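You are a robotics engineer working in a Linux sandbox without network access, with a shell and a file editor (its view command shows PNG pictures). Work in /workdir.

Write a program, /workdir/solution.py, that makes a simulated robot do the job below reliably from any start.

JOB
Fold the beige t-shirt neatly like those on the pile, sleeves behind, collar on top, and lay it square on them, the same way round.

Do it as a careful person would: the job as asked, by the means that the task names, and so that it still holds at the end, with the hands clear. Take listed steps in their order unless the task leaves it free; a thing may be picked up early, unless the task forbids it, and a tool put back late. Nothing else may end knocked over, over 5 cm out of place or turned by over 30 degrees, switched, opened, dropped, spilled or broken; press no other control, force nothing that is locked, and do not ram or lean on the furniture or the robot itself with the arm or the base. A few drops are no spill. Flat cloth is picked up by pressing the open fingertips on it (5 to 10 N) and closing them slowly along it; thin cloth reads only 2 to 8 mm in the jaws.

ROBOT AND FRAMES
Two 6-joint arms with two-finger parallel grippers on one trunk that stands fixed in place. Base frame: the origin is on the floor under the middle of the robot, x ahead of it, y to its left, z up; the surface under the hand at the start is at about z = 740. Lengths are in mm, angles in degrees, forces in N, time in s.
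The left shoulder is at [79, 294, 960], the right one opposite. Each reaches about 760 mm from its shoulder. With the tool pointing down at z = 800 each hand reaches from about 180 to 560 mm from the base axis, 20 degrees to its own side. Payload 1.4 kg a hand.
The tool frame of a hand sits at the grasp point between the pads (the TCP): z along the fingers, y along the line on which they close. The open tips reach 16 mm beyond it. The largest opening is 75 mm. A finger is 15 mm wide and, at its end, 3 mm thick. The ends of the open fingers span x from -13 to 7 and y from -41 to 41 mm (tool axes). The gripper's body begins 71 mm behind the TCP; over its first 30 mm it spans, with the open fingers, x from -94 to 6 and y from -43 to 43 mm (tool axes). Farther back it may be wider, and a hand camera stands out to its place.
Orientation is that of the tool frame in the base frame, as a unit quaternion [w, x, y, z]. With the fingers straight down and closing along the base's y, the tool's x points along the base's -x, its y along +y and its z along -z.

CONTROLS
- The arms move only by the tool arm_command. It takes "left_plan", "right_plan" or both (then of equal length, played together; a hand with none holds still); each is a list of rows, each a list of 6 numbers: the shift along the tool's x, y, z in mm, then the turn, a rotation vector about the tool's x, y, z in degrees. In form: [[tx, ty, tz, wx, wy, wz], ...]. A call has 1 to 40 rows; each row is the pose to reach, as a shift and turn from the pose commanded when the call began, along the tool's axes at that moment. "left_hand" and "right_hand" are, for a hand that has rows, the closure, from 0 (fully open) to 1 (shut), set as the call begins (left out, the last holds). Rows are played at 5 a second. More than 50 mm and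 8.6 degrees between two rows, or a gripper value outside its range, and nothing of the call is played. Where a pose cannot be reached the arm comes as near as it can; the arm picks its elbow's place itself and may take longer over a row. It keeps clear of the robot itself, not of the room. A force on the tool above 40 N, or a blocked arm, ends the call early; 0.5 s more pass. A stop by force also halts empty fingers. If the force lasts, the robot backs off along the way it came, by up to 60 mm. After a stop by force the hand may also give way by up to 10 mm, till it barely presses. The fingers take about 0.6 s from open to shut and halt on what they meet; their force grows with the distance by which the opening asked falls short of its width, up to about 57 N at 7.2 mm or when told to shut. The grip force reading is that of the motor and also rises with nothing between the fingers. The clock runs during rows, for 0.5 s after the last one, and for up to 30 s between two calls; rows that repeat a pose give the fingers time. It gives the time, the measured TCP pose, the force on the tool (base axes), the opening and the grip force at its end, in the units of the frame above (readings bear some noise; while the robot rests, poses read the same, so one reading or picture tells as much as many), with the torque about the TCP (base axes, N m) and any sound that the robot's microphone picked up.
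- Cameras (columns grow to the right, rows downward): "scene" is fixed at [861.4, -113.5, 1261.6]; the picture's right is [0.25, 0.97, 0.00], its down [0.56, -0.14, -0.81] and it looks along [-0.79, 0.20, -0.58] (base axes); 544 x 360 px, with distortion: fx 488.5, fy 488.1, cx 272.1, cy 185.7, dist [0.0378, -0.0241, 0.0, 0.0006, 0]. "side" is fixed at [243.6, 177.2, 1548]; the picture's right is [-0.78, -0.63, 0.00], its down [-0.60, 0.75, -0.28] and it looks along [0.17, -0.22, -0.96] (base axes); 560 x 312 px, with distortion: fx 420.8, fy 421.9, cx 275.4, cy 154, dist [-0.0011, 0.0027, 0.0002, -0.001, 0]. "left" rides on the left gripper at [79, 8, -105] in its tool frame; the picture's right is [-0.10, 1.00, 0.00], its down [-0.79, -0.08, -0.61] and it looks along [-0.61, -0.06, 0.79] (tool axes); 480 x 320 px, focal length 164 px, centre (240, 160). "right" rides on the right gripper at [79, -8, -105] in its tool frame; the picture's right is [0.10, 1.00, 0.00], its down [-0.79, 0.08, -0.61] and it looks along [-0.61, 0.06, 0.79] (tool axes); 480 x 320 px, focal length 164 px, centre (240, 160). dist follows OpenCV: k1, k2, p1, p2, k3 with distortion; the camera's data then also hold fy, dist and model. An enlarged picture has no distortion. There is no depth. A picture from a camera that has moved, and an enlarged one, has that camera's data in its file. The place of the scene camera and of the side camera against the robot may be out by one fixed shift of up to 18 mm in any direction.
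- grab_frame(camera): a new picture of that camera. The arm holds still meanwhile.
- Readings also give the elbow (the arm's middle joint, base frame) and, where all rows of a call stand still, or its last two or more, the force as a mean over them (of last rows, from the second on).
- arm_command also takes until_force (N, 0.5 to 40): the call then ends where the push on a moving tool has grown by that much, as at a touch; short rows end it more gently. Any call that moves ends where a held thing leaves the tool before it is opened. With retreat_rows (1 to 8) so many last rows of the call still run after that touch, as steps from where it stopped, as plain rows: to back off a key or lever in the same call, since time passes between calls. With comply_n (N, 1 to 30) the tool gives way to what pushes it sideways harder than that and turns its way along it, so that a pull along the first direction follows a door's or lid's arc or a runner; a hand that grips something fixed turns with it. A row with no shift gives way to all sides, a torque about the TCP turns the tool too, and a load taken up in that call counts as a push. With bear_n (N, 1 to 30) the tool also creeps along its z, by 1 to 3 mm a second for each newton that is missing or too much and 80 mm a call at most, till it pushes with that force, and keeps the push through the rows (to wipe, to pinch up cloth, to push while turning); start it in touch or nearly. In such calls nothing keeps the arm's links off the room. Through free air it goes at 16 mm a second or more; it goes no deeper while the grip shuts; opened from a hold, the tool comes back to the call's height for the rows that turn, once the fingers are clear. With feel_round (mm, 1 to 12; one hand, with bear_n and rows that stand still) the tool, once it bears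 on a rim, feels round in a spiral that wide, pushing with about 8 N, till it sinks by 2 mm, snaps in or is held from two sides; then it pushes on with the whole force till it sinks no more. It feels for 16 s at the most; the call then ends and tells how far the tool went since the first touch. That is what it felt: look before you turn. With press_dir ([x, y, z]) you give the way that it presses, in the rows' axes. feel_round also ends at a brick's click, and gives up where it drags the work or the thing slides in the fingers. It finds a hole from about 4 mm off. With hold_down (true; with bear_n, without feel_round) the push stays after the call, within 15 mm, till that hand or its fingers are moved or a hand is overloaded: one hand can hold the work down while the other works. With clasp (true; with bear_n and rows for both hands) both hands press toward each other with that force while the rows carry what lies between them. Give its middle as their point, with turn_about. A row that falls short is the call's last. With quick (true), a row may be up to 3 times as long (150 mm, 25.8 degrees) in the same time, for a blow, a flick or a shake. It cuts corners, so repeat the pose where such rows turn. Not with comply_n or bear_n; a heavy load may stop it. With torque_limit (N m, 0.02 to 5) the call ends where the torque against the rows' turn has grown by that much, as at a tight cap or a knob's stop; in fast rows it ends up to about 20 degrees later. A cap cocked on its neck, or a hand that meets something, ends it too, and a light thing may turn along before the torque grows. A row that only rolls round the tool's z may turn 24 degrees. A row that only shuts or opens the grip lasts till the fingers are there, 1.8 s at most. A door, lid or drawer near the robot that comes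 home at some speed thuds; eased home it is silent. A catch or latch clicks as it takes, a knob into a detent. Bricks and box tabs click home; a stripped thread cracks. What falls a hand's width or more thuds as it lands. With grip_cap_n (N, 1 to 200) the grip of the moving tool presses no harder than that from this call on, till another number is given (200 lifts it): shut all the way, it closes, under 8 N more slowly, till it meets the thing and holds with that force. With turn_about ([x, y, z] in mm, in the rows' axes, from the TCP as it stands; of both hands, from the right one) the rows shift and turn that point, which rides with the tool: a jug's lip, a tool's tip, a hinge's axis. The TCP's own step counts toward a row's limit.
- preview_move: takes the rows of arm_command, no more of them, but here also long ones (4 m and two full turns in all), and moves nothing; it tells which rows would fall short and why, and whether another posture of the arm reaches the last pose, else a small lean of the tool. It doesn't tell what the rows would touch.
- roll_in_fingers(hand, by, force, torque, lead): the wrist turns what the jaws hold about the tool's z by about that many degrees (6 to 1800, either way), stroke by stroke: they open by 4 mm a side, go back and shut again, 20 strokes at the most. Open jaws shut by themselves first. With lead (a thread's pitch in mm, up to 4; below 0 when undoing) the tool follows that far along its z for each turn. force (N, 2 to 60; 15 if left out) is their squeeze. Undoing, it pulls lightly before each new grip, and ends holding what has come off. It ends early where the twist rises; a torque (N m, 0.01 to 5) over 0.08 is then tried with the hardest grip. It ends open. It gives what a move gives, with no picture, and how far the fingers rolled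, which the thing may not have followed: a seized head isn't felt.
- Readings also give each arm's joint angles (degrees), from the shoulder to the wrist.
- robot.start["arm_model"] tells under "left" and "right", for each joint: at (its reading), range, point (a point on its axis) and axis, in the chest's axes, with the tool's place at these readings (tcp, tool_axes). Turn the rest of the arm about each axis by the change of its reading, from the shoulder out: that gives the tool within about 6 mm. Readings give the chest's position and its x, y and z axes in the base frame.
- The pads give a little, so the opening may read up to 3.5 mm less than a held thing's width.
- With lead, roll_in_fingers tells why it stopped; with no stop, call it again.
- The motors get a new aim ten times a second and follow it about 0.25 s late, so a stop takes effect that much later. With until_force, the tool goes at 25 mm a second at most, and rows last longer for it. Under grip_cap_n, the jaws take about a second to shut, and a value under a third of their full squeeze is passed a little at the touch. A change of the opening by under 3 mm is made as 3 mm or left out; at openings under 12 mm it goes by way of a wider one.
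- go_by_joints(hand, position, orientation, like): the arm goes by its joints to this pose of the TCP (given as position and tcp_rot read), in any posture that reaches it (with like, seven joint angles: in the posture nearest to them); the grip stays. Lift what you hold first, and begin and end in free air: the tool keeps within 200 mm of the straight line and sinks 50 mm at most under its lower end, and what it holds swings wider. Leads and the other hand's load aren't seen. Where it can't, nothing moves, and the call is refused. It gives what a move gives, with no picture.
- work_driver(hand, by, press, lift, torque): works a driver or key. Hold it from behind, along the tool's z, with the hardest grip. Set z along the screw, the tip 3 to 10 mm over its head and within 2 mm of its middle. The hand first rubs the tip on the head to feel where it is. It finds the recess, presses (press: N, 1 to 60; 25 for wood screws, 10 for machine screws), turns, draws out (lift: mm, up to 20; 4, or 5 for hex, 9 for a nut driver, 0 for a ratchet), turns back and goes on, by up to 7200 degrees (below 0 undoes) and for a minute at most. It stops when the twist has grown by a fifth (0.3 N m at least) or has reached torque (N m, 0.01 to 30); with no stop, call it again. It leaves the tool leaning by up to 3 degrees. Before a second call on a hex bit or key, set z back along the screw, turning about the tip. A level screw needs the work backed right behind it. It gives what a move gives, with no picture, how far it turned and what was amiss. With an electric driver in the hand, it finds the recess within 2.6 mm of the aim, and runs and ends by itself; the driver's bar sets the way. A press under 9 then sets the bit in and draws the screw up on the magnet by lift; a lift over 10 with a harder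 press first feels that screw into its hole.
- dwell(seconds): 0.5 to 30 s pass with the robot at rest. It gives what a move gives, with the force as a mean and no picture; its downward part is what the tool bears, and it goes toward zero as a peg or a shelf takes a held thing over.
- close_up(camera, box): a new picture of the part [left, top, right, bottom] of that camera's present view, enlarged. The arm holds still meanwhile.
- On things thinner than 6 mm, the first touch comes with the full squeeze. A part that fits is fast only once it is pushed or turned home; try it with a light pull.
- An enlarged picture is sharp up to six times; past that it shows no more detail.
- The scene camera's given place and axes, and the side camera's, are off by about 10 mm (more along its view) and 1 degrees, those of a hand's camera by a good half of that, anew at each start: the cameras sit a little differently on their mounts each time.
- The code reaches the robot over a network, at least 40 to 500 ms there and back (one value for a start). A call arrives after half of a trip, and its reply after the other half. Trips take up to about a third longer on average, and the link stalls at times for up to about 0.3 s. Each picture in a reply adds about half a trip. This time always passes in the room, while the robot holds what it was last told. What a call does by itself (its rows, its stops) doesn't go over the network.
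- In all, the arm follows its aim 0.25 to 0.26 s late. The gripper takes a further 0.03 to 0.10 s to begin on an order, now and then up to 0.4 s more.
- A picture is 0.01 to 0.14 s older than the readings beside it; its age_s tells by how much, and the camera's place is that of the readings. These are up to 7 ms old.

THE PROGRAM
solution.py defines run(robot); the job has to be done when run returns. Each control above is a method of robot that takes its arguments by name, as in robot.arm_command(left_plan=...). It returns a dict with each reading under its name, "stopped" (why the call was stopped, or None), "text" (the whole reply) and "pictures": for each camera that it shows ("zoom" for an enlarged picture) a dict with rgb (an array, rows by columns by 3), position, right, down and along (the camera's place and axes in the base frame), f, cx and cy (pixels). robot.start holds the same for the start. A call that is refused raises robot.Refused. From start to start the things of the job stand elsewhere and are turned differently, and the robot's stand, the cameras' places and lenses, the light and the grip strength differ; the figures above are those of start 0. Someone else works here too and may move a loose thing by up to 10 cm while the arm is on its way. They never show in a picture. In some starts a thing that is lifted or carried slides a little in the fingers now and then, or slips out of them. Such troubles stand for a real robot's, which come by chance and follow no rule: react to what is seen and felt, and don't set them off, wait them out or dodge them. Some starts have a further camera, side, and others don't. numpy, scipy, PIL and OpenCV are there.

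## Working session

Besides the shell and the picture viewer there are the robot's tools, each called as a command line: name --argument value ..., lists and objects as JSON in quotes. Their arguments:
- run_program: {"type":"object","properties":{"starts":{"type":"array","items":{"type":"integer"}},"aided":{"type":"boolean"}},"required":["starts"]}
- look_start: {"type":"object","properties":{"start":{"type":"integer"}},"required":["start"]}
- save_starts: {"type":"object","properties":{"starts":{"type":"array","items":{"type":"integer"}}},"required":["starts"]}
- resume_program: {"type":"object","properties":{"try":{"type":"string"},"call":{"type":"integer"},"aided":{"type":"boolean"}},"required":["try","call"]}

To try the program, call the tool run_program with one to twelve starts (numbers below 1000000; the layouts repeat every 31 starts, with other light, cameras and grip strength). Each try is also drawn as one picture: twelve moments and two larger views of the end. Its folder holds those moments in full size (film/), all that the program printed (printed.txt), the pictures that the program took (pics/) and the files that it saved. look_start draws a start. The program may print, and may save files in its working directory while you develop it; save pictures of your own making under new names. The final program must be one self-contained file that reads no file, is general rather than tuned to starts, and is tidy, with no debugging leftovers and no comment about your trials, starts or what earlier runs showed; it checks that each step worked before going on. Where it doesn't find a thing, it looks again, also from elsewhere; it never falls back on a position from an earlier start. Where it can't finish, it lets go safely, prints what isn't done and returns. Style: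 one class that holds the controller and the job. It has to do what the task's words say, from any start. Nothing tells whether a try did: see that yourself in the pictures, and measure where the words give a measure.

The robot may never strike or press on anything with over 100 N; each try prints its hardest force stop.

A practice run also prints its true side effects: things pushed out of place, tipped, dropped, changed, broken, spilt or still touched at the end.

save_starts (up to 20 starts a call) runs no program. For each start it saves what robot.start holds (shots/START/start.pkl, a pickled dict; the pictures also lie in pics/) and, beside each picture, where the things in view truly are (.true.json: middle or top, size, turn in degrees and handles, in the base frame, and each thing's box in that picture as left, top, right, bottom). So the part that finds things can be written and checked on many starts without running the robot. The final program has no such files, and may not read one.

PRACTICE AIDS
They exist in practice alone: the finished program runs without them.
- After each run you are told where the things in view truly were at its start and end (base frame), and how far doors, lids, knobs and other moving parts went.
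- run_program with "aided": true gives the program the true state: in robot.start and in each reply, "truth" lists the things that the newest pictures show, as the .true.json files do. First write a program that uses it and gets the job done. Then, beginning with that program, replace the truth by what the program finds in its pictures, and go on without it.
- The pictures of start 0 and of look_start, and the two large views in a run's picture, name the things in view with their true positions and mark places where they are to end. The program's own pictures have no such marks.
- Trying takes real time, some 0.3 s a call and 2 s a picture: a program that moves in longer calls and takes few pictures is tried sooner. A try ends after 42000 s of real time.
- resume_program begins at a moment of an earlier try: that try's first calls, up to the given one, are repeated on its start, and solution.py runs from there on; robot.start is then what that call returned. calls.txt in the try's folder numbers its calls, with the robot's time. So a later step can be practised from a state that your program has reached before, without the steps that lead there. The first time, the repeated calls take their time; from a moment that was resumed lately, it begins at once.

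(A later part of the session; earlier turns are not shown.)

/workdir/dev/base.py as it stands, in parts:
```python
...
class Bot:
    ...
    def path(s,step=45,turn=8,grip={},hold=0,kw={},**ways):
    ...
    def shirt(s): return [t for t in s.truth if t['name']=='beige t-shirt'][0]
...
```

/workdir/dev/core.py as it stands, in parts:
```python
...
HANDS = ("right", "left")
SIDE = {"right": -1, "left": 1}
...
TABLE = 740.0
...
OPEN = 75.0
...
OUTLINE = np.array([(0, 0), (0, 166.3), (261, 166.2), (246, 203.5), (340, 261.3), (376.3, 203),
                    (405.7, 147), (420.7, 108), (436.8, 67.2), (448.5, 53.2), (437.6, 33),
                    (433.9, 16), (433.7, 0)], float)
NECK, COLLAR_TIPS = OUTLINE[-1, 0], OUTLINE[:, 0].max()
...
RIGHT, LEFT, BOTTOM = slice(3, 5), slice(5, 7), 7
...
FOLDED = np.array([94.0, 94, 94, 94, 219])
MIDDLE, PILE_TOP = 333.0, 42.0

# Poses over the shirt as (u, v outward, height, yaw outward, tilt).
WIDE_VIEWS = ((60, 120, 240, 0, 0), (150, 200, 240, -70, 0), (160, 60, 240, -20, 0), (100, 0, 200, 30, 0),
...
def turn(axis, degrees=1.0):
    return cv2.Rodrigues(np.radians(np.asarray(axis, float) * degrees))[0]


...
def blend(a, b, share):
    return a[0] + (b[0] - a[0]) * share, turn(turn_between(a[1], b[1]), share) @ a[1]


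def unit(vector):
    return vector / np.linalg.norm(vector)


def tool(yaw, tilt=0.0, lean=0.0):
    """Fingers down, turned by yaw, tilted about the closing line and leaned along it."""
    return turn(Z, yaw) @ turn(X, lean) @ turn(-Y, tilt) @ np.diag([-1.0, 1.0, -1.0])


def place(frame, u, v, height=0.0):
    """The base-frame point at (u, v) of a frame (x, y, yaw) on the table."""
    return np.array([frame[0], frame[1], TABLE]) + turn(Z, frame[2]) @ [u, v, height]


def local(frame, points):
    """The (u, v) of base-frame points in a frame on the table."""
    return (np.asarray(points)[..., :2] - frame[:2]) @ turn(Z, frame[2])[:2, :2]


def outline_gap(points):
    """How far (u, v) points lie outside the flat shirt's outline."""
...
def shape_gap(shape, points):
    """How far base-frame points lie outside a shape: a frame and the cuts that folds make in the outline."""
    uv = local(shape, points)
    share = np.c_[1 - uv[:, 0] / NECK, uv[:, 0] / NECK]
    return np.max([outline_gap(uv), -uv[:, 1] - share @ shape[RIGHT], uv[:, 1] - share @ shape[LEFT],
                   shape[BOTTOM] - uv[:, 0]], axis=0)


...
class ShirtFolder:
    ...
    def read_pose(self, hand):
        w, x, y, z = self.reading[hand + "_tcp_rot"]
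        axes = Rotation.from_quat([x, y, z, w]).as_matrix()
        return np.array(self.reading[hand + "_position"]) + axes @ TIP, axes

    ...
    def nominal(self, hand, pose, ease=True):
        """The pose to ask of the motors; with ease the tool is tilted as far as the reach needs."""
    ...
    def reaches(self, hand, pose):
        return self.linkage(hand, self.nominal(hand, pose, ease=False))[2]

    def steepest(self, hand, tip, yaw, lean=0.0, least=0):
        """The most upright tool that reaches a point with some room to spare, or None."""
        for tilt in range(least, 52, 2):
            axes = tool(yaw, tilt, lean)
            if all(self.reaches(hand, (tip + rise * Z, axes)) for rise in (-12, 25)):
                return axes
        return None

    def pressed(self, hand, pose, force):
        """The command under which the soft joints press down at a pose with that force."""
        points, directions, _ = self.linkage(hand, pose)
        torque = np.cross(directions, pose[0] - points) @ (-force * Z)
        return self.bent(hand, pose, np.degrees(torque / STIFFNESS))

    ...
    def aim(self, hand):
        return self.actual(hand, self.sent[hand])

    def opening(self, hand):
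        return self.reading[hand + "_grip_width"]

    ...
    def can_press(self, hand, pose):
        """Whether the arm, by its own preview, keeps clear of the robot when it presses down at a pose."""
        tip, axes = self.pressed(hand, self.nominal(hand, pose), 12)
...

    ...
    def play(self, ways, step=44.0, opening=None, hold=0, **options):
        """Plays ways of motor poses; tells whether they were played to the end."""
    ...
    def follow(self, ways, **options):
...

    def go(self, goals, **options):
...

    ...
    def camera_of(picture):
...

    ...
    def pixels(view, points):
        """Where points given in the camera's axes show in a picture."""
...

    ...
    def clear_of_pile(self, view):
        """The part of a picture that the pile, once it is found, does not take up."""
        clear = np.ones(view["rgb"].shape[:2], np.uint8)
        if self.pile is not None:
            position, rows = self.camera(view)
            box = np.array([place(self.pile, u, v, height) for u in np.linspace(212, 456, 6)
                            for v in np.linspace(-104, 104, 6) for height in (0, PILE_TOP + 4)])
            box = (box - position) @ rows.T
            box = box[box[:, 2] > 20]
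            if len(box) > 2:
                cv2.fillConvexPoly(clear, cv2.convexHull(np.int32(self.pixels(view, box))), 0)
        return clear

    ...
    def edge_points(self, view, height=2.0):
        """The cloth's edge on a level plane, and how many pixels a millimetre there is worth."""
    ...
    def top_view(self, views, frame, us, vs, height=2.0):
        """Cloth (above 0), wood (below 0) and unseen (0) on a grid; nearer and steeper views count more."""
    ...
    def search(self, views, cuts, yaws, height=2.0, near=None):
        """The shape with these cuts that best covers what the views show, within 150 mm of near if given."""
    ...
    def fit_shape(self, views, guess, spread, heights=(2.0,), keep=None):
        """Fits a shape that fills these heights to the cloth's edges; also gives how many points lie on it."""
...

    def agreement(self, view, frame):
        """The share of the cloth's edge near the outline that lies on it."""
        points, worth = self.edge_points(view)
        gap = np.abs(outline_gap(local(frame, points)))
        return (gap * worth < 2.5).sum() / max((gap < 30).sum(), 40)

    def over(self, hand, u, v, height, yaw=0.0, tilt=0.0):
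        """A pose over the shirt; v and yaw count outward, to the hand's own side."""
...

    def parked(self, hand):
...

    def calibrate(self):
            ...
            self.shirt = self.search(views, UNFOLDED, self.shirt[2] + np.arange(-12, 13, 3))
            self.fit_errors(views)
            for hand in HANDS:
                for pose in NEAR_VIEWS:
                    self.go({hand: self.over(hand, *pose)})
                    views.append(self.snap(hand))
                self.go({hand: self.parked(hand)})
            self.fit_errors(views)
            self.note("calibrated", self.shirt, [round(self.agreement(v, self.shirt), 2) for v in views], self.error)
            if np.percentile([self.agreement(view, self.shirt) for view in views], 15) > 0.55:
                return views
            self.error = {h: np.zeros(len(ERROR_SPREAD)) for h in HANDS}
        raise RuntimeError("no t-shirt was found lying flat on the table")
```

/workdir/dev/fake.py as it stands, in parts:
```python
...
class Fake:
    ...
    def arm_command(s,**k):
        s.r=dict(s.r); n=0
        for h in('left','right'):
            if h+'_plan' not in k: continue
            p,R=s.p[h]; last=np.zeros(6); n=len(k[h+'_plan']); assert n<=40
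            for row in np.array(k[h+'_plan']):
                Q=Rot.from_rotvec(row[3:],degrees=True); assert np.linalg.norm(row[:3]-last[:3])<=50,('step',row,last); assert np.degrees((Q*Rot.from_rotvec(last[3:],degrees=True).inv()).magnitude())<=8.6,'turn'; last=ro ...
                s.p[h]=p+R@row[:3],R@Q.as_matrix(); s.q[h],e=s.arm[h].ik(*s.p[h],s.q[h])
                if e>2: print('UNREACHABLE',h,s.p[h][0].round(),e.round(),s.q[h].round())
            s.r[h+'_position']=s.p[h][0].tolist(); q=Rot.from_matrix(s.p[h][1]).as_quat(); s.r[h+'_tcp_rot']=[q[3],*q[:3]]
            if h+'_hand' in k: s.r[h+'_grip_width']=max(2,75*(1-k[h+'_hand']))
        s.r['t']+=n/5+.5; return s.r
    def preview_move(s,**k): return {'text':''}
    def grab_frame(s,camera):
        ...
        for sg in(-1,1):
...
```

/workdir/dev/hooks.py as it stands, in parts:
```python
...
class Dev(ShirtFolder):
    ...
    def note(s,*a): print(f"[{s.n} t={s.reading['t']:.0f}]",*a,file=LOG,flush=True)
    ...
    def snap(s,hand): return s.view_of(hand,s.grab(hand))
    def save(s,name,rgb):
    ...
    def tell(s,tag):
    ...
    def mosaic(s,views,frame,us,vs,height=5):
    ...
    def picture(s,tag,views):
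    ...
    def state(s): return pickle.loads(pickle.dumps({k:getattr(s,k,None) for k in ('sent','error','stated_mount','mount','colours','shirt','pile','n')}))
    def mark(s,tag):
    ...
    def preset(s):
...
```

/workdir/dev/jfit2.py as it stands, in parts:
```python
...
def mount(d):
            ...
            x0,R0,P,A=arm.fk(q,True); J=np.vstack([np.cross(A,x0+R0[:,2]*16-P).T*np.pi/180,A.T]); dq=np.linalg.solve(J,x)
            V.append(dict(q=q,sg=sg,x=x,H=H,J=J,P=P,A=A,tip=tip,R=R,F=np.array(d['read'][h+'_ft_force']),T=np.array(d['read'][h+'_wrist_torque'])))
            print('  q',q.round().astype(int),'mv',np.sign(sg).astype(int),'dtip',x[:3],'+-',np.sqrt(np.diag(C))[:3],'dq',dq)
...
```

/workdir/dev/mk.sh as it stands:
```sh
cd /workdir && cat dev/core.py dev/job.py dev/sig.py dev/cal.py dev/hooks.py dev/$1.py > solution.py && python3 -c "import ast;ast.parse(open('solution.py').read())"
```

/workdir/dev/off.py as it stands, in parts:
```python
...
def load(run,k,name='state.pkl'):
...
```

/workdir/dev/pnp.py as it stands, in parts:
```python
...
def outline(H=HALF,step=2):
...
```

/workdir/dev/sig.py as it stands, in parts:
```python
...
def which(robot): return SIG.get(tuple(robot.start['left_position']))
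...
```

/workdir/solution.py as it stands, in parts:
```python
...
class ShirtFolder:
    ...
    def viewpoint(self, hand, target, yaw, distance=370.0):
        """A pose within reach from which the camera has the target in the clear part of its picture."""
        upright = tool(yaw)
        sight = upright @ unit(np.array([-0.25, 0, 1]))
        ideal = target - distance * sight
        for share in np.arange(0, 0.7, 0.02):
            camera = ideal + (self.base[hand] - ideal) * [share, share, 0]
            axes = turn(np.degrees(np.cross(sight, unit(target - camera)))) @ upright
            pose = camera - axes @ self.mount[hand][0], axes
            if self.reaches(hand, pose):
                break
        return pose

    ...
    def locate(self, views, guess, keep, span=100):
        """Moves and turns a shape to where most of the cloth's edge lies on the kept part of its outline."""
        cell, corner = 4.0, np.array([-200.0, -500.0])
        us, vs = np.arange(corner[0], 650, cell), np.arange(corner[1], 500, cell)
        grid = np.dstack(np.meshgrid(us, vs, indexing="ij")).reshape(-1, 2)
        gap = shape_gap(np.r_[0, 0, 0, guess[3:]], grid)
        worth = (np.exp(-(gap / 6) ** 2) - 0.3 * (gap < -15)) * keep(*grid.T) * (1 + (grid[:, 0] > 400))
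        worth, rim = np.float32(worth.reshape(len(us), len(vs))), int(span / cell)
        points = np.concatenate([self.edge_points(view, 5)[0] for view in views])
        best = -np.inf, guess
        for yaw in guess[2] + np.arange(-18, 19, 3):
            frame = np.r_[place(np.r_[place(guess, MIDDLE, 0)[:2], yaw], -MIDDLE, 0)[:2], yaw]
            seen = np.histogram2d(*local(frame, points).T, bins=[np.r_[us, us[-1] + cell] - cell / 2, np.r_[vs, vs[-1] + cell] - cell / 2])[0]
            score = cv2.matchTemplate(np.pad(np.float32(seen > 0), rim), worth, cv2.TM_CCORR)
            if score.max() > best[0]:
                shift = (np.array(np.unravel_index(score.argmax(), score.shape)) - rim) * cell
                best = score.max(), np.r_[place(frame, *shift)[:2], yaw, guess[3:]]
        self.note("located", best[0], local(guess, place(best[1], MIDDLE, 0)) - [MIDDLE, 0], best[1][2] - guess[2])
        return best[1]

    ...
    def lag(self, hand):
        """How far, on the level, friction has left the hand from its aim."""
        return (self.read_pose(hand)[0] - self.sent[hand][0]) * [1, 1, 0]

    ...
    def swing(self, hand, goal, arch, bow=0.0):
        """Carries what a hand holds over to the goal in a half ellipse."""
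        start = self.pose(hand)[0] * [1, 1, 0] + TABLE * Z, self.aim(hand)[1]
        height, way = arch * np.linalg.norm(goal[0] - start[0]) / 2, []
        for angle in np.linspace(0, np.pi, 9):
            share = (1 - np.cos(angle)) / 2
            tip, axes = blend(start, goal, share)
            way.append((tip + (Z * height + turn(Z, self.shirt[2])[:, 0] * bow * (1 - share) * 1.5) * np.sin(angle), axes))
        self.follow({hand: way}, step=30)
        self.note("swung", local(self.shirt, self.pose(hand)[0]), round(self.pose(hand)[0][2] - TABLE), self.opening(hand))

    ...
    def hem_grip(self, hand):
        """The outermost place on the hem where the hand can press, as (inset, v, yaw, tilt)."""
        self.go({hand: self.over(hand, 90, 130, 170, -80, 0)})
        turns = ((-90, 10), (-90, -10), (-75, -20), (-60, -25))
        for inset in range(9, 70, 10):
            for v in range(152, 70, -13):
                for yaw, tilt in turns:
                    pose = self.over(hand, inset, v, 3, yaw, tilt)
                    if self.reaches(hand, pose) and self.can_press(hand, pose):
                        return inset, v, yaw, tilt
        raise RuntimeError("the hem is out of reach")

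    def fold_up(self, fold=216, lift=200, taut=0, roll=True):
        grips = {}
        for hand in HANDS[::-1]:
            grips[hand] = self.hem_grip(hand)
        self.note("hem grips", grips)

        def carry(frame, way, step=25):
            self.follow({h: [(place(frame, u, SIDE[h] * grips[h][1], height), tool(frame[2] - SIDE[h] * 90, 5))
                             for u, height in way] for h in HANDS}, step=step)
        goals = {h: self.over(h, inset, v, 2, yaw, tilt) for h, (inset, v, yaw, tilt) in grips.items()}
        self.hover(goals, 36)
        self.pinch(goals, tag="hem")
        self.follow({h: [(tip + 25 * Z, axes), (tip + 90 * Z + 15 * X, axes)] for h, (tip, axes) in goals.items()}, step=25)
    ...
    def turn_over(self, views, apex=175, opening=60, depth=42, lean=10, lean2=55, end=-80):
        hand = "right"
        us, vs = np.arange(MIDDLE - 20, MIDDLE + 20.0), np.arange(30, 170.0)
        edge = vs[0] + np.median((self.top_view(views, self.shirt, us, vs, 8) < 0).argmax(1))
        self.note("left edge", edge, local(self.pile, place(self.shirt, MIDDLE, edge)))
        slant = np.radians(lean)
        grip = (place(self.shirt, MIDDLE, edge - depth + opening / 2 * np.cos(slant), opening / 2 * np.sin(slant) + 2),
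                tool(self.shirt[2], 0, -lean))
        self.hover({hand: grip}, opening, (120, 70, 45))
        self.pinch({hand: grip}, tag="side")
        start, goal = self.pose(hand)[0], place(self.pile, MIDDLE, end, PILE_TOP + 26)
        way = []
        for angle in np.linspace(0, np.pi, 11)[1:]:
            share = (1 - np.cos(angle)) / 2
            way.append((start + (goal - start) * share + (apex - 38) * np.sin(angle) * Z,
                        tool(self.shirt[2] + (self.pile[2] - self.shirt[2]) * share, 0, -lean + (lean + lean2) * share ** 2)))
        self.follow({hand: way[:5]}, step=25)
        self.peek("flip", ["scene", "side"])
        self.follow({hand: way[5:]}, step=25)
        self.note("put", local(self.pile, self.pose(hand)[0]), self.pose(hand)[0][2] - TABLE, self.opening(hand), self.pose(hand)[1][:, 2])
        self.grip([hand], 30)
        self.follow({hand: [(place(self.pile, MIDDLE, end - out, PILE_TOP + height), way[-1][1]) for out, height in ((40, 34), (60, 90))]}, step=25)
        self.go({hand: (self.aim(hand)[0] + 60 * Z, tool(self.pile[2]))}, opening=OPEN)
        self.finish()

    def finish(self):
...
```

```bash
cd /workdir; for k in 0 1 3 5 6 9 15 16 22 23 25 27; do python3 - $k <<'E'
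import sys,re,ast; sys.path.insert(0,'/workdir/dev')
from off import *
k=sys.argv[1]; log=open(f'runs/020_start{k}/log.txt').read(); marks,views=pickle.load(open(f'runs/020_start{k}/state.pkl','rb'))
P=marks['drawn']['pile']; out=[k,re.search(r'\] drawn (\[.*?\])',log)[1]]
for tag in('left','drawn'):
    m=re.search(r'TRUTH %s hemR,hemL,cuffL,cuffR (\[\[.*?\]\]) neck (\[.*?\])'%tag,log); out+=[tag,[S.local(P,S.place(marks[tag]['shirt'],*p)).round().astype(int).tolist() for p in (ast.literal_eval(m[1])[3],ast.literal_eval(m[2]))]]
m=re.search(r'TRUTH final hemR,hemL,cuffL,cuffR (\[\[.*?\]\]) neck (\[.*?\])',log); n=ast.literal_eval(m[2]); o=ast.literal_eval(re.search(r'ONPILE (\[\[.*\]\])',log)[1])[4]
print(*out,'final neck',n,'true',[o[0]+334,o[1]],'cuffR',ast.literal_eval(m[1])[3],'pile cuts',P[3:].round())
E
done
```

```text
0 [307.4 -40.3] left [[377, 162], [431, 423]] drawn [[319, -50], [408, 178]] final neck [408, 25] true [399, 36] cuffR [320, -41] pile cuts [ 93.  93.  93.  92. 229.]
1 [347.5 -42.4] left [[375, 169], [412, 432]] drawn [[361, -53], [427, 180]] final neck [437, 15] true [421, 15] cuffR [359, -47] pile cuts [ 93.  93.  94.  93. 229.]
3 [315.5 -43.4] left [[377, 154], [439, 412]] drawn [[317, -48], [419, 170]] final neck [415, -18] true [411, -6] cuffR [324, -3] pile cuts [ 93.  92.  93.  92. 229.]
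5 [318.  -41.7] left [[366, 165], [459, 416]] drawn [[327, -47], [421, 179]] final neck [414, 40] true [415, 38] cuffR [327, -41] pile cuts [ 93.  92.  93.  92. 229.]
6 [352.3 -43.6] left [[408, 206], [422, 472]] drawn [[349, -72], [436, 145]] final neck [430, -43] true [425, -27] cuffR [353, -53] pile cuts [ 93.  92.  93.  92. 233.]
9 [320.6 -39.4] left [[407, 169], [429, 436]] drawn [[350, -40], [433, 183]] final neck [424, 2] true [402, 4] cuffR [352, -32] pile cuts [ 94.  93.  94.  93. 223.]
15 [319.2 -41.6] left [[343, 136], [492, 357]] drawn [[320, -47], [442, 163]] final neck [410, -29] true [403, -22] cuffR [323, -19] pile cuts [ 93.  92.  93.  92. 231.]
16 [344.5 -42.2] left [[381, 178], [423, 441]] drawn [[342, -64], [435, 163]] final neck [438, 14] true [428, 27] cuffR [342, -63] pile cuts [ 93.  93.  94.  93. 230.]
22 [353.8 -39.6] left [[441, 219], [450, 485]] drawn [[376, -42], [463, 184]] final neck [446, -16] true [435, -10] cuffR [377, -26] pile cuts [ 93.  92.  93.  92. 227.]
23 [347.3 -41.5] left [[379, 226], [333, 488]] drawn [[359, -48], [409, 188]] final neck [432, 8] true [423, 15] cuffR [362, -41] pile cuts [ 94.  93.  94.  93. 229.]
25 [310.3 -43.4] left [[379, 158], [476, 406]] drawn [[328, -54], [431, 156]] final neck [425, 33] true [406, 39] cuffR [331, -56] pile cuts [ 93.  92.  93.  92. 231.]
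27 [352.1 -41.1] left [[425, 194], [446, 459]] drawn [[369, -55], [444, 173]] final neck [437, -10] true [427, 6] cuffR [375, -25] pile cuts [ 93.  92.  93.  92. 229.]
```

```bash
cd /workdir; cp dev/job.py dev/job_v4.py; cp dev/core.py dev/core_v4.py
python3 - <<'E'
s=open('dev/core.py').read()
s=s.replace('''    def agreement(self, view, frame):
        """The share of the cloth's edge near the outline that lies on it."""
        points, worth = self.edge_points(view)
        gap = np.abs(outline_gap(local(frame, points)))
        return (gap * worth < 2.5).sum() / max((gap < 30).sum(), 40)
''','''    def agreement(self, view, slack=0.0):
        """The share of the cloth's edge near the shirt's outline that lies on it, give or take the slack."""
        points, worth = self.edge_points(view)
        gap = np.abs(shape_gap(self.shirt, points))
        return ((gap - slack) * worth < 2.5).sum() / max((gap < 30 + 4 * slack).sum(), 40)
''').replace("self.agreement(v, self.shirt)","self.agreement(v)").replace("self.agreement(view, self.shirt)","self.agreement(view)")
s=s.replace("np.linspace(212, 456, 6)","np.linspace(200, 444, 6)")
s=s.replace("MIDDLE, PILE_TOP = 333.0, 42.0","MIDDLE, PILE_TOP = 333.0, 42.0\nCUFF, CUFF_GRIP = OUTLINE[4], np.array([334.5, 247.3])\nTHIN_HOLD = 1.3")
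open('dev/core.py','w').write(s)
E
cat > dev/job.py <<'E'

    # Looking at the work

    def look(self, hand, poses):
        views = []
        for pose in poses:
            self.go({hand: pose}, opening=OPEN)
            views.append(self.snap(hand))
        return views

    def viewpoint(self, hand, target, yaw, distance=370.0):
        """A pose within reach from which the camera has the target in the clear part of its picture."""
        upright = tool(yaw)
        sight = upright @ unit(np.array([-0.25, 0, 1]))
        ideal = target - distance * sight
        for share in np.arange(0, 0.7, 0.02):
            camera = ideal + (self.base[hand] - ideal) * [share, share, 0]
            axes = turn(np.degrees(np.cross(sight, unit(target - camera)))) @ upright
            pose = camera - axes @ self.mount[hand][0], axes
            if self.reaches(hand, pose):
                break
        return pose

    def around_pile(self, pile, height, distance=330.0):
        return [self.viewpoint("right", place(pile, MIDDLE, 0, height), pile[2] + yaw, distance) for yaw in (-90, 0, 90)]

    def find_pile(self):
        """Sets the pile's frame: the one that the folded shirt is to have on it."""
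        views = self.look("right", [(np.array([420, -300, 1000.0]), tool(-90)), (np.array([400, -380, 1000.0]), tool(-10))])
        guess = self.search(views, FOLDED, range(-88, 90, 8), 36)
        views = self.look("right", self.around_pile(guess, 40))
        pile, count = self.fit_shape(views, guess, [30, 30, 10, 1, 1, 1, 1, 3], (10, 36))
        self.pile = np.r_[place(pile, (pile[BOTTOM] - FOLDED[-1]) / 2 + 10, 0)[:2], pile[2], FOLDED]
        self.note("pile", pile, count)
        self.views["pile"] = views

    def locate(self, views, guess, keep, span=100):
        """Moves and turns a shape to where most of the cloth's edge lies on the kept part of its outline."""
        cell = 4.0
        us, vs = np.arange(-200, 650, cell), np.arange(-500, 500, cell)
        grid = np.dstack(np.meshgrid(us, vs, indexing="ij")).reshape(-1, 2)
        gap = shape_gap(np.r_[0, 0, 0, guess[3:]], grid)
        worth = (np.exp(-(gap / 6) ** 2) - 0.3 * (gap < -15)) * keep(*grid.T)
        worth, rim = np.float32(worth.reshape(len(us), len(vs))), int(span / cell)
        points = np.concatenate([self.edge_points(view, 5)[0] for view in views])
        bins, best = [np.r_[marks, marks[-1] + cell] - cell / 2 for marks in (us, vs)], (-np.inf, guess)
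        for yaw in guess[2] + np.arange(-18, 19, 3):
            frame = np.r_[place(np.r_[place(guess, MIDDLE, 0)[:2], yaw], -MIDDLE, 0)[:2], yaw]
            seen = np.histogram2d(*local(frame, points).T, bins=bins)[0]
            score = cv2.matchTemplate(np.pad(np.float32(seen > 0), rim), worth, cv2.TM_CCORR)
            if score.max() > best[0]:
                shift = (np.array(np.unravel_index(score.argmax(), score.shape)) - rim) * cell
                best = score.max(), np.r_[place(frame, *shift)[:2], yaw, guess[3:]]
        return best[1]

    def refit(self, views, keep, heights=(3,)):
        """Finds the shirt anew by the kept part of its outline."""
        spread = np.r_[12, 12, 2.5, 15 * (self.shirt[3:7] < 200), 20 * (self.shirt[BOTTOM] > 0)]
        self.shirt, count = self.fit_shape(views, self.locate(views, self.shirt, keep), spread, heights, keep)
        self.note("refit", self.shirt, count)

    def overview(self, hands):
        """Views of the shirt from above, by one hand after the other."""
        middle, views = place(self.shirt, (max(self.shirt[BOTTOM], 0) + NECK) / 2, 0), []
        for hand in hands:
            views += self.look(hand, [self.viewpoint(hand, middle + SIDE[hand] * 25 * Y, self.shirt[2] - SIDE[hand] * 90)])
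            self.go({hand: self.parked(hand)})
        return views

    def survey(self, hands, tag=""):
        views = self.overview(hands)
        self.refit(views, lambda u, v: (u < 365) | (np.abs(v) > 185) | (np.abs(v + 10) < 60), (3, 10))
        self.tell(tag)
        self.picture(tag, views)
        return views

    def cloth_patch(self, views, frame, us, vs, height):
        """The largest connected piece of cloth on a grid."""
        cloth = np.uint8(self.top_view(views, frame, us, vs, height) > 0)
        parts = cv2.connectedComponents(cv2.morphologyEx(cloth, cv2.MORPH_OPEN, np.ones((3, 3), np.uint8)))[1]
        return (parts == np.bincount(parts.ravel(), parts.ravel() > 0).argmax()) & (parts > 0)

    def find_cuff(self, hand):
        """The place by the cuff's outer corner where it is to be pinched, or None."""
        mirror = np.array([1, SIDE[hand]])
        spot = place(self.shirt, *CUFF_GRIP * mirror)
        views = self.look(hand, [(spot + 100 * Z, self.steepest(hand, spot, self.shirt[2] + SIDE[hand] * 25))])
        us, vs = (np.arange(middle - 80, middle + 80) for middle in CUFF * mirror)
        points, outward = np.argwhere(self.cloth_patch(views, self.shirt, us, vs, 3)) + [us[0], vs[0]], [0.23, 0.97] * mirror
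        if len(points) < 500:
            return None
        reach = points @ outward
        shift = points[reach > reach.max() - 3].mean(0) + 3 * outward - CUFF * mirror
        self.note("cuff", shift, len(points))
        return place(self.shirt, *CUFF_GRIP * mirror + shift) if np.abs(shift).max() < 60 else None

    # Handling cloth

    def lag(self, hand):
        """How far, on the level, friction has left the hand from its aim."""
        return (self.read_pose(hand)[0] - self.sent[hand][0]) * [1, 1, 0]

    def hover(self, goals, opening, rises=(90, 55, 32)):
        self.follow({h: [(tip + rise * Z, axes) for rise in rises] for h, (tip, axes) in goals.items()}, opening=opening)

    def pinch(self, goals, opening, inward, least=THIN_HOLD):
        """Presses the open fingertips on the cloth from a hover and shuts them, farther inward where the hold is thin."""
        for force in (9, 10, 11):
            down = {h: self.nominal(h, (tip - self.lag(h), axes)) for h, (tip, axes) in goals.items()}
            self.play({h: [(pose[0] + 14 * Z, pose[1]), pose, self.pressed(h, pose, force)] for h, pose in down.items()}, step=16)
            self.note("pressed", {h: (self.pose(h)[0] - goals[h][0], self.reading[h + "_ft_force"]) for h in goals})
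            self.grip(goals, 0, hold=2)
            self.note("shut", {h: (self.pose(h)[0] - goals[h][0], self.opening(h)) for h in goals})
            goals = {h: (tip + 5 * inward, axes) for h, (tip, axes) in goals.items() if self.opening(h) < least}
            if not goals:
                return True
            self.hover(goals, None, (8,))
            self.hover(goals, opening, (32,))
        return False

    def let_go(self, hands, opening=30):
        self.grip(hands, opening)
        ways = {}
        for hand in hands:
            tip, axes = self.aim(hand)
            ways[hand] = [(tip + 15 * Z - 25 * axes[:, 2], axes), (tip + 80 * Z - 55 * axes[:, 2], axes)]
        self.follow(ways)

    def take_cuff(self, hand):
        """Pinches a sleeve's cuff and gives the place, or None."""
        cuff = self.find_cuff(hand)
        if cuff is None:
            return None
        grip = {hand: (cuff, self.steepest(hand, cuff, self.shirt[2] + SIDE[hand] * 25))}
        self.hover(grip, 36, (60, 32))
        return cuff if self.pinch(grip, 36, turn(Z, self.shirt[2]) @ [0, -SIDE[hand], 0]) else None

    def swing(self, hand, goal, arch, bow=0.0):
        """Carries what a hand holds over to the goal in a half ellipse."""
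        start = self.pose(hand)[0] * [1, 1, 0] + TABLE * Z, self.aim(hand)[1]
        height, way = arch * np.linalg.norm(goal[0] - start[0]) / 2, []
        for angle in np.linspace(0, np.pi, 9):
            share = (1 - np.cos(angle)) / 2
            tip, axes = blend(start, goal, share)
            way.append((tip + (Z * height + turn(Z, self.shirt[2])[:, 0] * bow * (1 - share) * 1.5) * np.sin(angle), axes))
        self.follow({hand: way}, step=30)
        self.note("swung", local(self.shirt, self.pose(hand)[0]), round(self.pose(hand)[0][2] - TABLE), self.opening(hand))

    def hem_grip(self, hand):
        """The outermost place on the hem where the hand can press, as (inset, v, yaw, tilt)."""
        self.go({hand: self.over(hand, 90, 130, 170, -80, 0)})
        turns = ((-90, 10), (-90, -10), (-75, -20), (-60, -25))
        for inset in range(9, 70, 10):
            for v in range(152, 70, -13):
                for yaw, tilt in turns:
                    pose = self.over(hand, inset, v, 3, yaw, tilt)
                    if self.reaches(hand, pose) and self.can_press(hand, pose):
                        return inset, v, yaw, tilt
        raise RuntimeError("the hem is out of reach")

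    def fold_up(self, fold=197, lift=200, leave=25):
        grips = {hand: self.hem_grip(hand) for hand in HANDS[::-1]}
        self.note("hem grips", grips)

        def carry(frame, way, step=25):
            self.follow({h: [(place(frame, u, SIDE[h] * grips[h][1], height), tool(frame[2] - SIDE[h] * 90, 5))
                             for u, height in way] for h in HANDS}, step=step)
        goals = {h: self.over(h, inset, v, 2, yaw, tilt) for h, (inset, v, yaw, tilt) in grips.items()}
        self.hover(goals, 36)
        self.note("agree", [self.agreement(self.snap(h), 6) for h in HANDS])
        if not self.pinch(goals, 36, turn(Z, self.shirt[2])[:, 0]):
            raise RuntimeError("the hem could not be picked up")
        self.follow({h: [(tip + 25 * Z, axes), (tip + 90 * Z + 15 * X, axes)] for h, (tip, axes) in goals.items()}, step=25)
        radius = fold - max(grip[0] for grip in grips.values()) - 16
        u, v = local(self.shirt, place(self.pile, MIDDLE, 0))
        aside = max(0, v + 395)
        wanted = np.clip(u + (aside - v) * np.tan(np.radians(self.shirt[2] - self.pile[2])), 150, MIDDLE)
        line = np.r_[place(self.shirt, wanted - MIDDLE, aside)[:2], self.shirt[2]]
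        near = 171
        while any(place(line, near, SIDE[h] * grips[h][1])[0] < 225 or
                  np.linalg.norm((place(line, near, SIDE[h] * grips[h][1]) - self.base[h])[:2]) < 215 for h in HANDS):
            near += 5
        self.note("line", wanted, aside, near)
        for attempt in range(2):
            self.follow({h: [(place(line, near, SIDE[h] * grips[h][1], lift), tool(line[2] + SIDE[h] * grips[h][2], grips[h][3]))] for h in HANDS}, step=25)
            carry(line, [(max(fold + 10, near), radius - 10)])
            self.note("lifted", {h: self.opening(h) for h in HANDS}, radius, lift)
            views = self.views["lift"] = [self.snap(h) for h in HANDS]
            self.shirt[:2] = place(line, 20, 0)[:2]
            self.refit(views, lambda u, v: u > 290)
            beyond = local(line, place(self.shirt, MIDDLE, 0))[0] - MIDDLE
            self.note("dragged", beyond, local(line, place(self.shirt, MIDDLE, 0))[1], self.shirt[2] - line[2])
            self.tell("lifted")
            if beyond < 15:
                break
            lift += 0.85 * beyond
        carry(self.shirt, [(fold + radius * np.sin(np.radians(a)), radius * np.cos(np.radians(a))) for a in (20, 40, 60)]
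              + [(fold + radius - 4, 22)])
        self.note("laid", {h: (local(self.shirt, self.pose(h)[0]), round(self.pose(h)[0][2] - TABLE), self.opening(h)) for h in HANDS})
        self.grip(HANDS, 30)
        carry(self.shirt, [(fold + radius + leave, 28), (fold + radius + leave + 5, 110)])
        self.go({h: (self.aim(h)[0] + 60 * Z + 60 * SIDE[h] * Y, self.aim(h)[1]) for h in HANDS}, opening=OPEN)
        self.go({"left": self.parked("left")})
        self.shirt[BOTTOM] = fold + 10
        return self.survey(HANDS, tag="half")

    def fold_left_side(self, arch=0.45, travel=272, ahead=5):
        hand = "left"
        cuff = self.take_cuff(hand)
        if cuff is None:
            raise RuntimeError("the left cuff could not be picked up")
        u, v = local(self.shirt, cuff)
        self.swing(hand, self.over(hand, u + ahead, v - travel, 17, 25), arch)
        self.let_go([hand])
        self.shirt[LEFT] = 86
        return self.survey(HANDS[::-1], tag="left")

    def draw_onto_pile(self, high=190, end=-30, tuck=False):
        hand = "right"
        cuff = self.take_cuff(hand)
        if cuff is None:
            raise RuntimeError("the right cuff could not be picked up")
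        self.note("cuff at", local(self.pile, cuff), "body at", local(self.pile, place(self.shirt, MIDDLE, 0)), self.shirt[2] - self.pile[2])
        goal_u = CUFF_GRIP[0] + 1.1 * (self.shirt[2] - self.pile[2])
        axes = tool(self.pile[2] - 25, 0, 0)
        u0, v0 = local(self.pile, cuff)
        way = [(u0, v0 - 8, 0.45 * high + 20), (u0, (v0 + 70) / 2, 0.85 * high), (goal_u, end + 105, high),
               (goal_u, end + 55, 0.8 * high + 11), (goal_u, end + 20, 0.4 * high + 33), (goal_u, end, PILE_TOP + 14)]
        if tuck:
            u, v = local(self.shirt, cuff)
            self.follow({hand: [(place(self.shirt, u, v + dv, height), self.aim(hand)[1]) for dv, height in ((15, 45), (80, 70), (160, 65), (215, 45), (160, 110))]}, step=30)
            way[:2] = [(u0, v0 + 100, 150), (u0, (v0 + 100) / 2, max(high, 140))]
        self.follow({hand: [(place(self.pile, *spot), axes) for spot in way]}, step=25)
        self.note("drawn", local(self.pile, self.pose(hand)[0]), self.opening(hand))
        self.let_go([hand])

    def left_edge(self):
        """A frame on the middle of the shirt's left edge where it lies beside the pile."""
        views = self.look("right", [self.viewpoint("right", place(self.pile, MIDDLE, 265), self.pile[2] + 90, 320)])
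        us, vs = np.arange(130, 540.0), np.arange(150, 400.0)
        cloth = self.cloth_patch(views, self.pile, us, vs, 10)
        rows = np.nonzero(cloth[:, 40:].sum(1) > 15)[0]
        edge = vs[::-1][cloth[:, ::-1].argmax(1)]
        rows = rows[25:-35]
        slope, offset = np.polyfit(us[rows] - MIDDLE, edge[rows], 1)
        near = np.median(us[cloth.argmax(0)][np.abs(vs - offset + 60) < 30])
        far = np.median(us[::-1][cloth[::-1].argmax(0)][np.abs(vs - offset + 45) < 20])
        u = 0.7 * (near + 118) + 0.3 * (far - 110)
        v = np.median(edge[np.abs(us - u) < 20])
        self.note("left edge", u, v, "near far", near, far, "yaw", -np.degrees(slope))
        self.shirt[:3] = self.pile[:3]
        self.tell("drawn")
        self.views["drawn"] = views
        self.save("top_drawn", self.mosaic(views, self.pile[:3], np.arange(480, 160, -1), np.arange(340, 40, -1), 10))
        return np.r_[place(self.pile, u, v)[:2], self.pile[2] - np.degrees(slope)]

    def turn_over(self, apex=140, opening=44, depth=26, lean=10, lean2=55, end=-68, pull=0):
        hand, edge, slant = "right", self.left_edge(), np.radians(lean)
        grip = {hand: (place(edge, 0, opening / 2 * np.cos(slant) - depth, opening / 2 * np.sin(slant) + 2), tool(edge[2], 0, -lean))}
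        self.hover(grip, opening, (120, 70, 45))
        if not self.pinch(grip, opening, -turn(Z, edge[2])[:, 1], 2.5):
            raise RuntimeError("the left edge could not be picked up")
        start, goal = self.pose(hand)[0], place(self.pile, 327, end - pull, PILE_TOP + 26)
        way = []
        for angle in np.linspace(0, np.pi, 11)[1:]:
            share = (1 - np.cos(angle)) / 2
            way.append((start + (goal - start) * share + (apex - 38) * np.sin(angle) * Z,
                        tool(edge[2] + (self.pile[2] - edge[2]) * share, 0, -lean + (lean + lean2) * share ** 2)))
        if pull:
            way.append((place(self.pile, 327, end, PILE_TOP + 22), way[-1][1]))
        self.follow({hand: way}, step=25)
        self.note("put", local(self.pile, self.pose(hand)[0]), self.pose(hand)[0][2] - TABLE, self.opening(hand), self.pose(hand)[1][:, 2])
        self.grip([hand], 30)
        self.follow({hand: [(place(self.pile, 327, end - out, PILE_TOP + height), way[-1][1]) for out, height in ((40, 34), (60, 90))]}, step=25)
        self.go({hand: (self.aim(hand)[0] + 60 * Z, tool(self.pile[2]))}, opening=OPEN)
        self.finish()
E
cat >> dev/hooks.py <<'E'
def _zoom(s,hand,pts):
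    v=s.snap(hand); p,R=s.camera(v); px=s.pixels(v,(pts-p)@R.T); lo,hi=np.clip(px.min(0),0,[470,310]),np.clip(px.max(0),10,[480,320])
    z=s.robot.close_up(camera=hand,box=[int(lo[0]),int(lo[1]),int(hi[0]),int(hi[1])])['pictures']['zoom']; s.n+=1
    return v,z,p,s.camera_of(z)[1]@s.camera_of(v)[1].T@R
def _finish(s):
    pile=s.shirt=s.pile.copy(); s.pile=None
    box=np.array([place(pile,u,v,h) for u in(175,470) for v in(-135,135) for h in(0,75)])
    s.go({'right':s.viewpoint('right',place(pile,323,0,60),pile[2]-90,380)},opening=OPEN)
    v,z,p,R=_zoom(s,'right',box); s.views['final']=[v]; s.tell('final')
    us,vs=np.arange(475,170,-.8),np.arange(145,-145,-.8)
    grid=place(pile,0,0,66)+np.dstack(np.meshgrid(us,vs,indexing='ij'))@turn(Z,pile[2]).T[:2]
    sp=np.float32(s.pixels(z,(grid-p)@R.T)-.5); im=cv2.remap(z['rgb'],sp[...,0],sp[...,1],cv2.INTER_LINEAR)
    cv2.rectangle(im,(int((145-94.5)/.8),int((475-437.5)/.8)),(int((145+94.5)/.8),int((475-208.5)/.8)),(0,255,0),1); s.save('final',im)
    ims=[]
    for hand,yaw,tilt,out in(('right',0,38,250),('left',-90,48,300)):
        axes=tool(pile[2]+yaw,tilt); sight=axes@unit(np.array([-0.3,0,1])); cam=place(pile,323,0,45)-out*sight
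        s.go({hand:(cam-axes@s.mount[hand][0]+120*Z,axes)}); s.go({hand:(cam-axes@s.mount[hand][0],axes)})
        z=_zoom(s,hand,box)[1]['rgb']; ims.append(cv2.resize(z,(362,min(260,int(362*z.shape[0]/z.shape[1]))),interpolation=cv2.INTER_AREA))
        s.go({hand:(s.aim(hand)[0]+120*Z,axes)}); s.go({hand:s.parked(hand)})
    s.save('sides',np.vstack(ims)); s.pile=pile
Dev.finish=_finish
E
python3 - <<'E'
s=open('/workdir/dev/fake.py').read()
s=s.replace("    def preview_move(","    def close_up(s,camera,box): return {'pictures':{'zoom':s.grab_frame(camera)['pictures'][camera]}}\n    def preview_move(")
open('/workdir/dev/fake.py','w').write(s)
E
cat > dev/e18.py <<'E'
def run(robot):
    b=Dev(robot); b.preset(); b.find_pile(); b.go({'right':b.parked('right')}); b.mark('start')
    i=[0,1,3,5,6,9,15,16,22,23,25,27].index(which(robot))
    pull=[dict(high=190,end=-30),dict(high=140,tuck=True,end=-58)][i%2]; flip=[dict(apex=130),dict(apex=150,pull=18)][(i//2)%2]; leave=[25,5][(i//4+i)%2]
    b.note('VARIANT',leave,pull,flip)
    try:
        b.fold_up(leave=leave); b.mark('half')
        b.fold_left_side(); b.mark('left')
        b.draw_onto_pile(**pull); b.mark('drawn')
        b.turn_over(**flip); b.mark('end')
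    except Exception as e:
        import traceback; b.note(traceback.format_exc())
E
sh dev/mk.sh e18 && python3 dev/fake.py 22 | cut -c1-200 | tail -50
```

```text
[11 t=16] pile [ 123.3 -501.7    2.    93.2   92.1   93.3   92.   229.7] 332
[12 t=19] MARK start
[12 t=19] VARIANT 25 {'high': 190, 'end': -30} {'apex': 130}
[14 t=24] hem grips {'left': (9, 152, -90, 10), 'right': (9, 152, -90, 10)}
[17 t=26] agree [0.4056603773584906, 0.04639175257731959]
[18 t=28] pressed {'left': (array([-7.9, 14.4, -9.6]), [-0.2, 0.4, 0.6]), 'right': (array([-11.4,  -1.3,  -5. ]), [0.3, -0.1, 0.9])}
[19 t=29] shut {'left': (array([-7.9, 14.4, -9.6]), 2), 'right': (array([-11.4,  -1.3,  -5. ]), 2)}
[20 t=30] line 242.41569503466067 0 171
[22 t=33] lifted {'right': 2, 'left': 2} 172 200
[24 t=33] refit [ 204.2 -122.4   19.1  400.   400.   400.   400.  -100. ] 169
[24 t=33] dragged 70.7965050072284 19.72432623815047 3.411409349786247
[26 t=36] lifted {'right': 2, 'left': 2} 172 260.1770292561441
[28 t=36] refit [ 204.2 -122.    19.1  400.   400.   400.   400.  -100. ] 168
[28 t=36] dragged 70.91138720694931 19.790715680871806 3.371675537701531
[29 t=39] laid {'right': (array([ 365., -152.]), 22, 2), 'left': (array([365., 152.]), 22, 2)}
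[39 t=55] refit [ 213.6 -152.7   20.1  400.   400.   400.   400.   207.7] 84
[39 t=55] MARK half
[41 t=57] cuff [27.8  4.6] 7067
[43 t=60] pressed {'left': (array([-14.4,   5.1, -19.3]), [-0.2, 0.4, 0.6])}
[44 t=61] shut {'left': (array([-14.4,   5.1, -19.3]), 2)}
[45 t=64] swung [367.3 -20.1] 17 2
[53 t=79] refit [ 216.3 -140.1   34.9  400.   400.    90.3   92.1  185.7] 77
[53 t=79] MARK left
[55 t=82] cuff [-77.4 -77. ] 9664
[55 t=82] Traceback (most recent call last):
  File "/workdir/solution.py", line 858, in run
    b.draw_onto_pile(**pull); b.mark('drawn')
    ~~~~~~~~~~~~~~~~^^^^^^^^
  File "/workdir/solution.py", line 720, in draw_onto_pile
    raise RuntimeError("the right cuff could not be picked up")
RuntimeError: the right cuff could not be picked up
```

```bash
cd /workdir; cat > dev/e0.py <<'E'
def run(robot):
    b=Dev(robot); b.preset(); b.find_pile(); b.go({'right':b.parked('right')})
    b.draw_onto_pile(tuck=True); b.turn_over(pull=18)
E
sh dev/mk.sh e0 && python3 dev/fake.py 0 | cut -c1-200 | tail -20; sh dev/mk.sh e18
```

```text
Traceback (most recent call last):
  File "/workdir/dev/fake.py", line 41, in <module>
    for k in sys.argv[1:]: solution.run(Fake(int(k)))
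                           ~~~~~~~~~~~~^^^^^^^^^^^^^^
  File "/workdir/solution.py", line 852, in run
    b.draw_onto_pile(tuck=True); b.turn_over(pull=18)
                                 ~~~~~~~~~~~^^^^^^^^^
  File "/workdir/solution.py", line 760, in turn_over
    raise RuntimeError("the left edge could not be picked up")
RuntimeError: the left edge could not be picked up
```

```bash
cd /workdir; sed -i 's/max(2,75\*/max(3,75*/' dev/fake.py; sh dev/mk.sh e0 && python3 dev/fake.py 0 22| cut -c1-200 | tail -22; sh dev/mk.sh e18
```

```text
UNREACHABLE left [270. 420. 973.] 429.0 [-22. 118.   2.  88.  92. -24.]
[11 t=16] pile [ 186.5 -378.7   10.7   93.9   93.8   93.9   93.9  224.9] 301
[14 t=22] cuff [-7.7  1.5] 4742
[16 t=25] pressed {'right': (array([-37.1,  -8.4, -46.1]), [-0.1, 0.3, 0.0])}
[17 t=26] shut {'right': (array([-37.1,  -8.4, -46.1]), 3)}
[17 t=26] cuff at [478.6 133.3] body at [462.6 378.6] 5.1796861778998675
[19 t=35] drawn [340.2 -30. ] 3
[23 t=40] left edge 308.25 399.0 near far 138.5 539.0 yaw -2.1045654668901466
[25 t=46] pressed {'right': (array([-14.5, -14.1, -29.8]), [-0.1, 0.3, 0.0])}
[26 t=47] shut {'right': (array([-14.5, -14.1, -29.8]), 3)}
[27 t=53] put [327. -68.] 64.00029544277538 3 [ 0.2  0.6 -0.7]
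[11 t=16] pile [ 123.3 -501.7    2.    93.2   92.1   93.3   92.   229.7] 332
[14 t=21] cuff [-7.9  4.5] 5016
[16 t=24] pressed {'right': (array([-26.8,  -1.5, -33.5]), [0.3, -0.1, 0.9])}
[17 t=25] shut {'right': (array([-26.8,  -1.5, -33.5]), 3)}
[17 t=25] cuff at [472.4 222.4] body at [421.  459.9] 13.713584810015986
[19 t=34] drawn [349.6 -30. ] 3
[23 t=40] left edge 291.5 399.0 near far 130.0 503.0 yaw -0.28552108486509714
[25 t=45] pressed {'right': (array([ -7.3,  -3.1, -19.1]), [0.3, -0.1, 0.9])}
[26 t=46] shut {'right': (array([ -7.3,  -3.1, -19.1]), 3)}
[27 t=52] put [327. -68.] 63.99704039461551 3 [ 0.3  0.5 -0.8]
```

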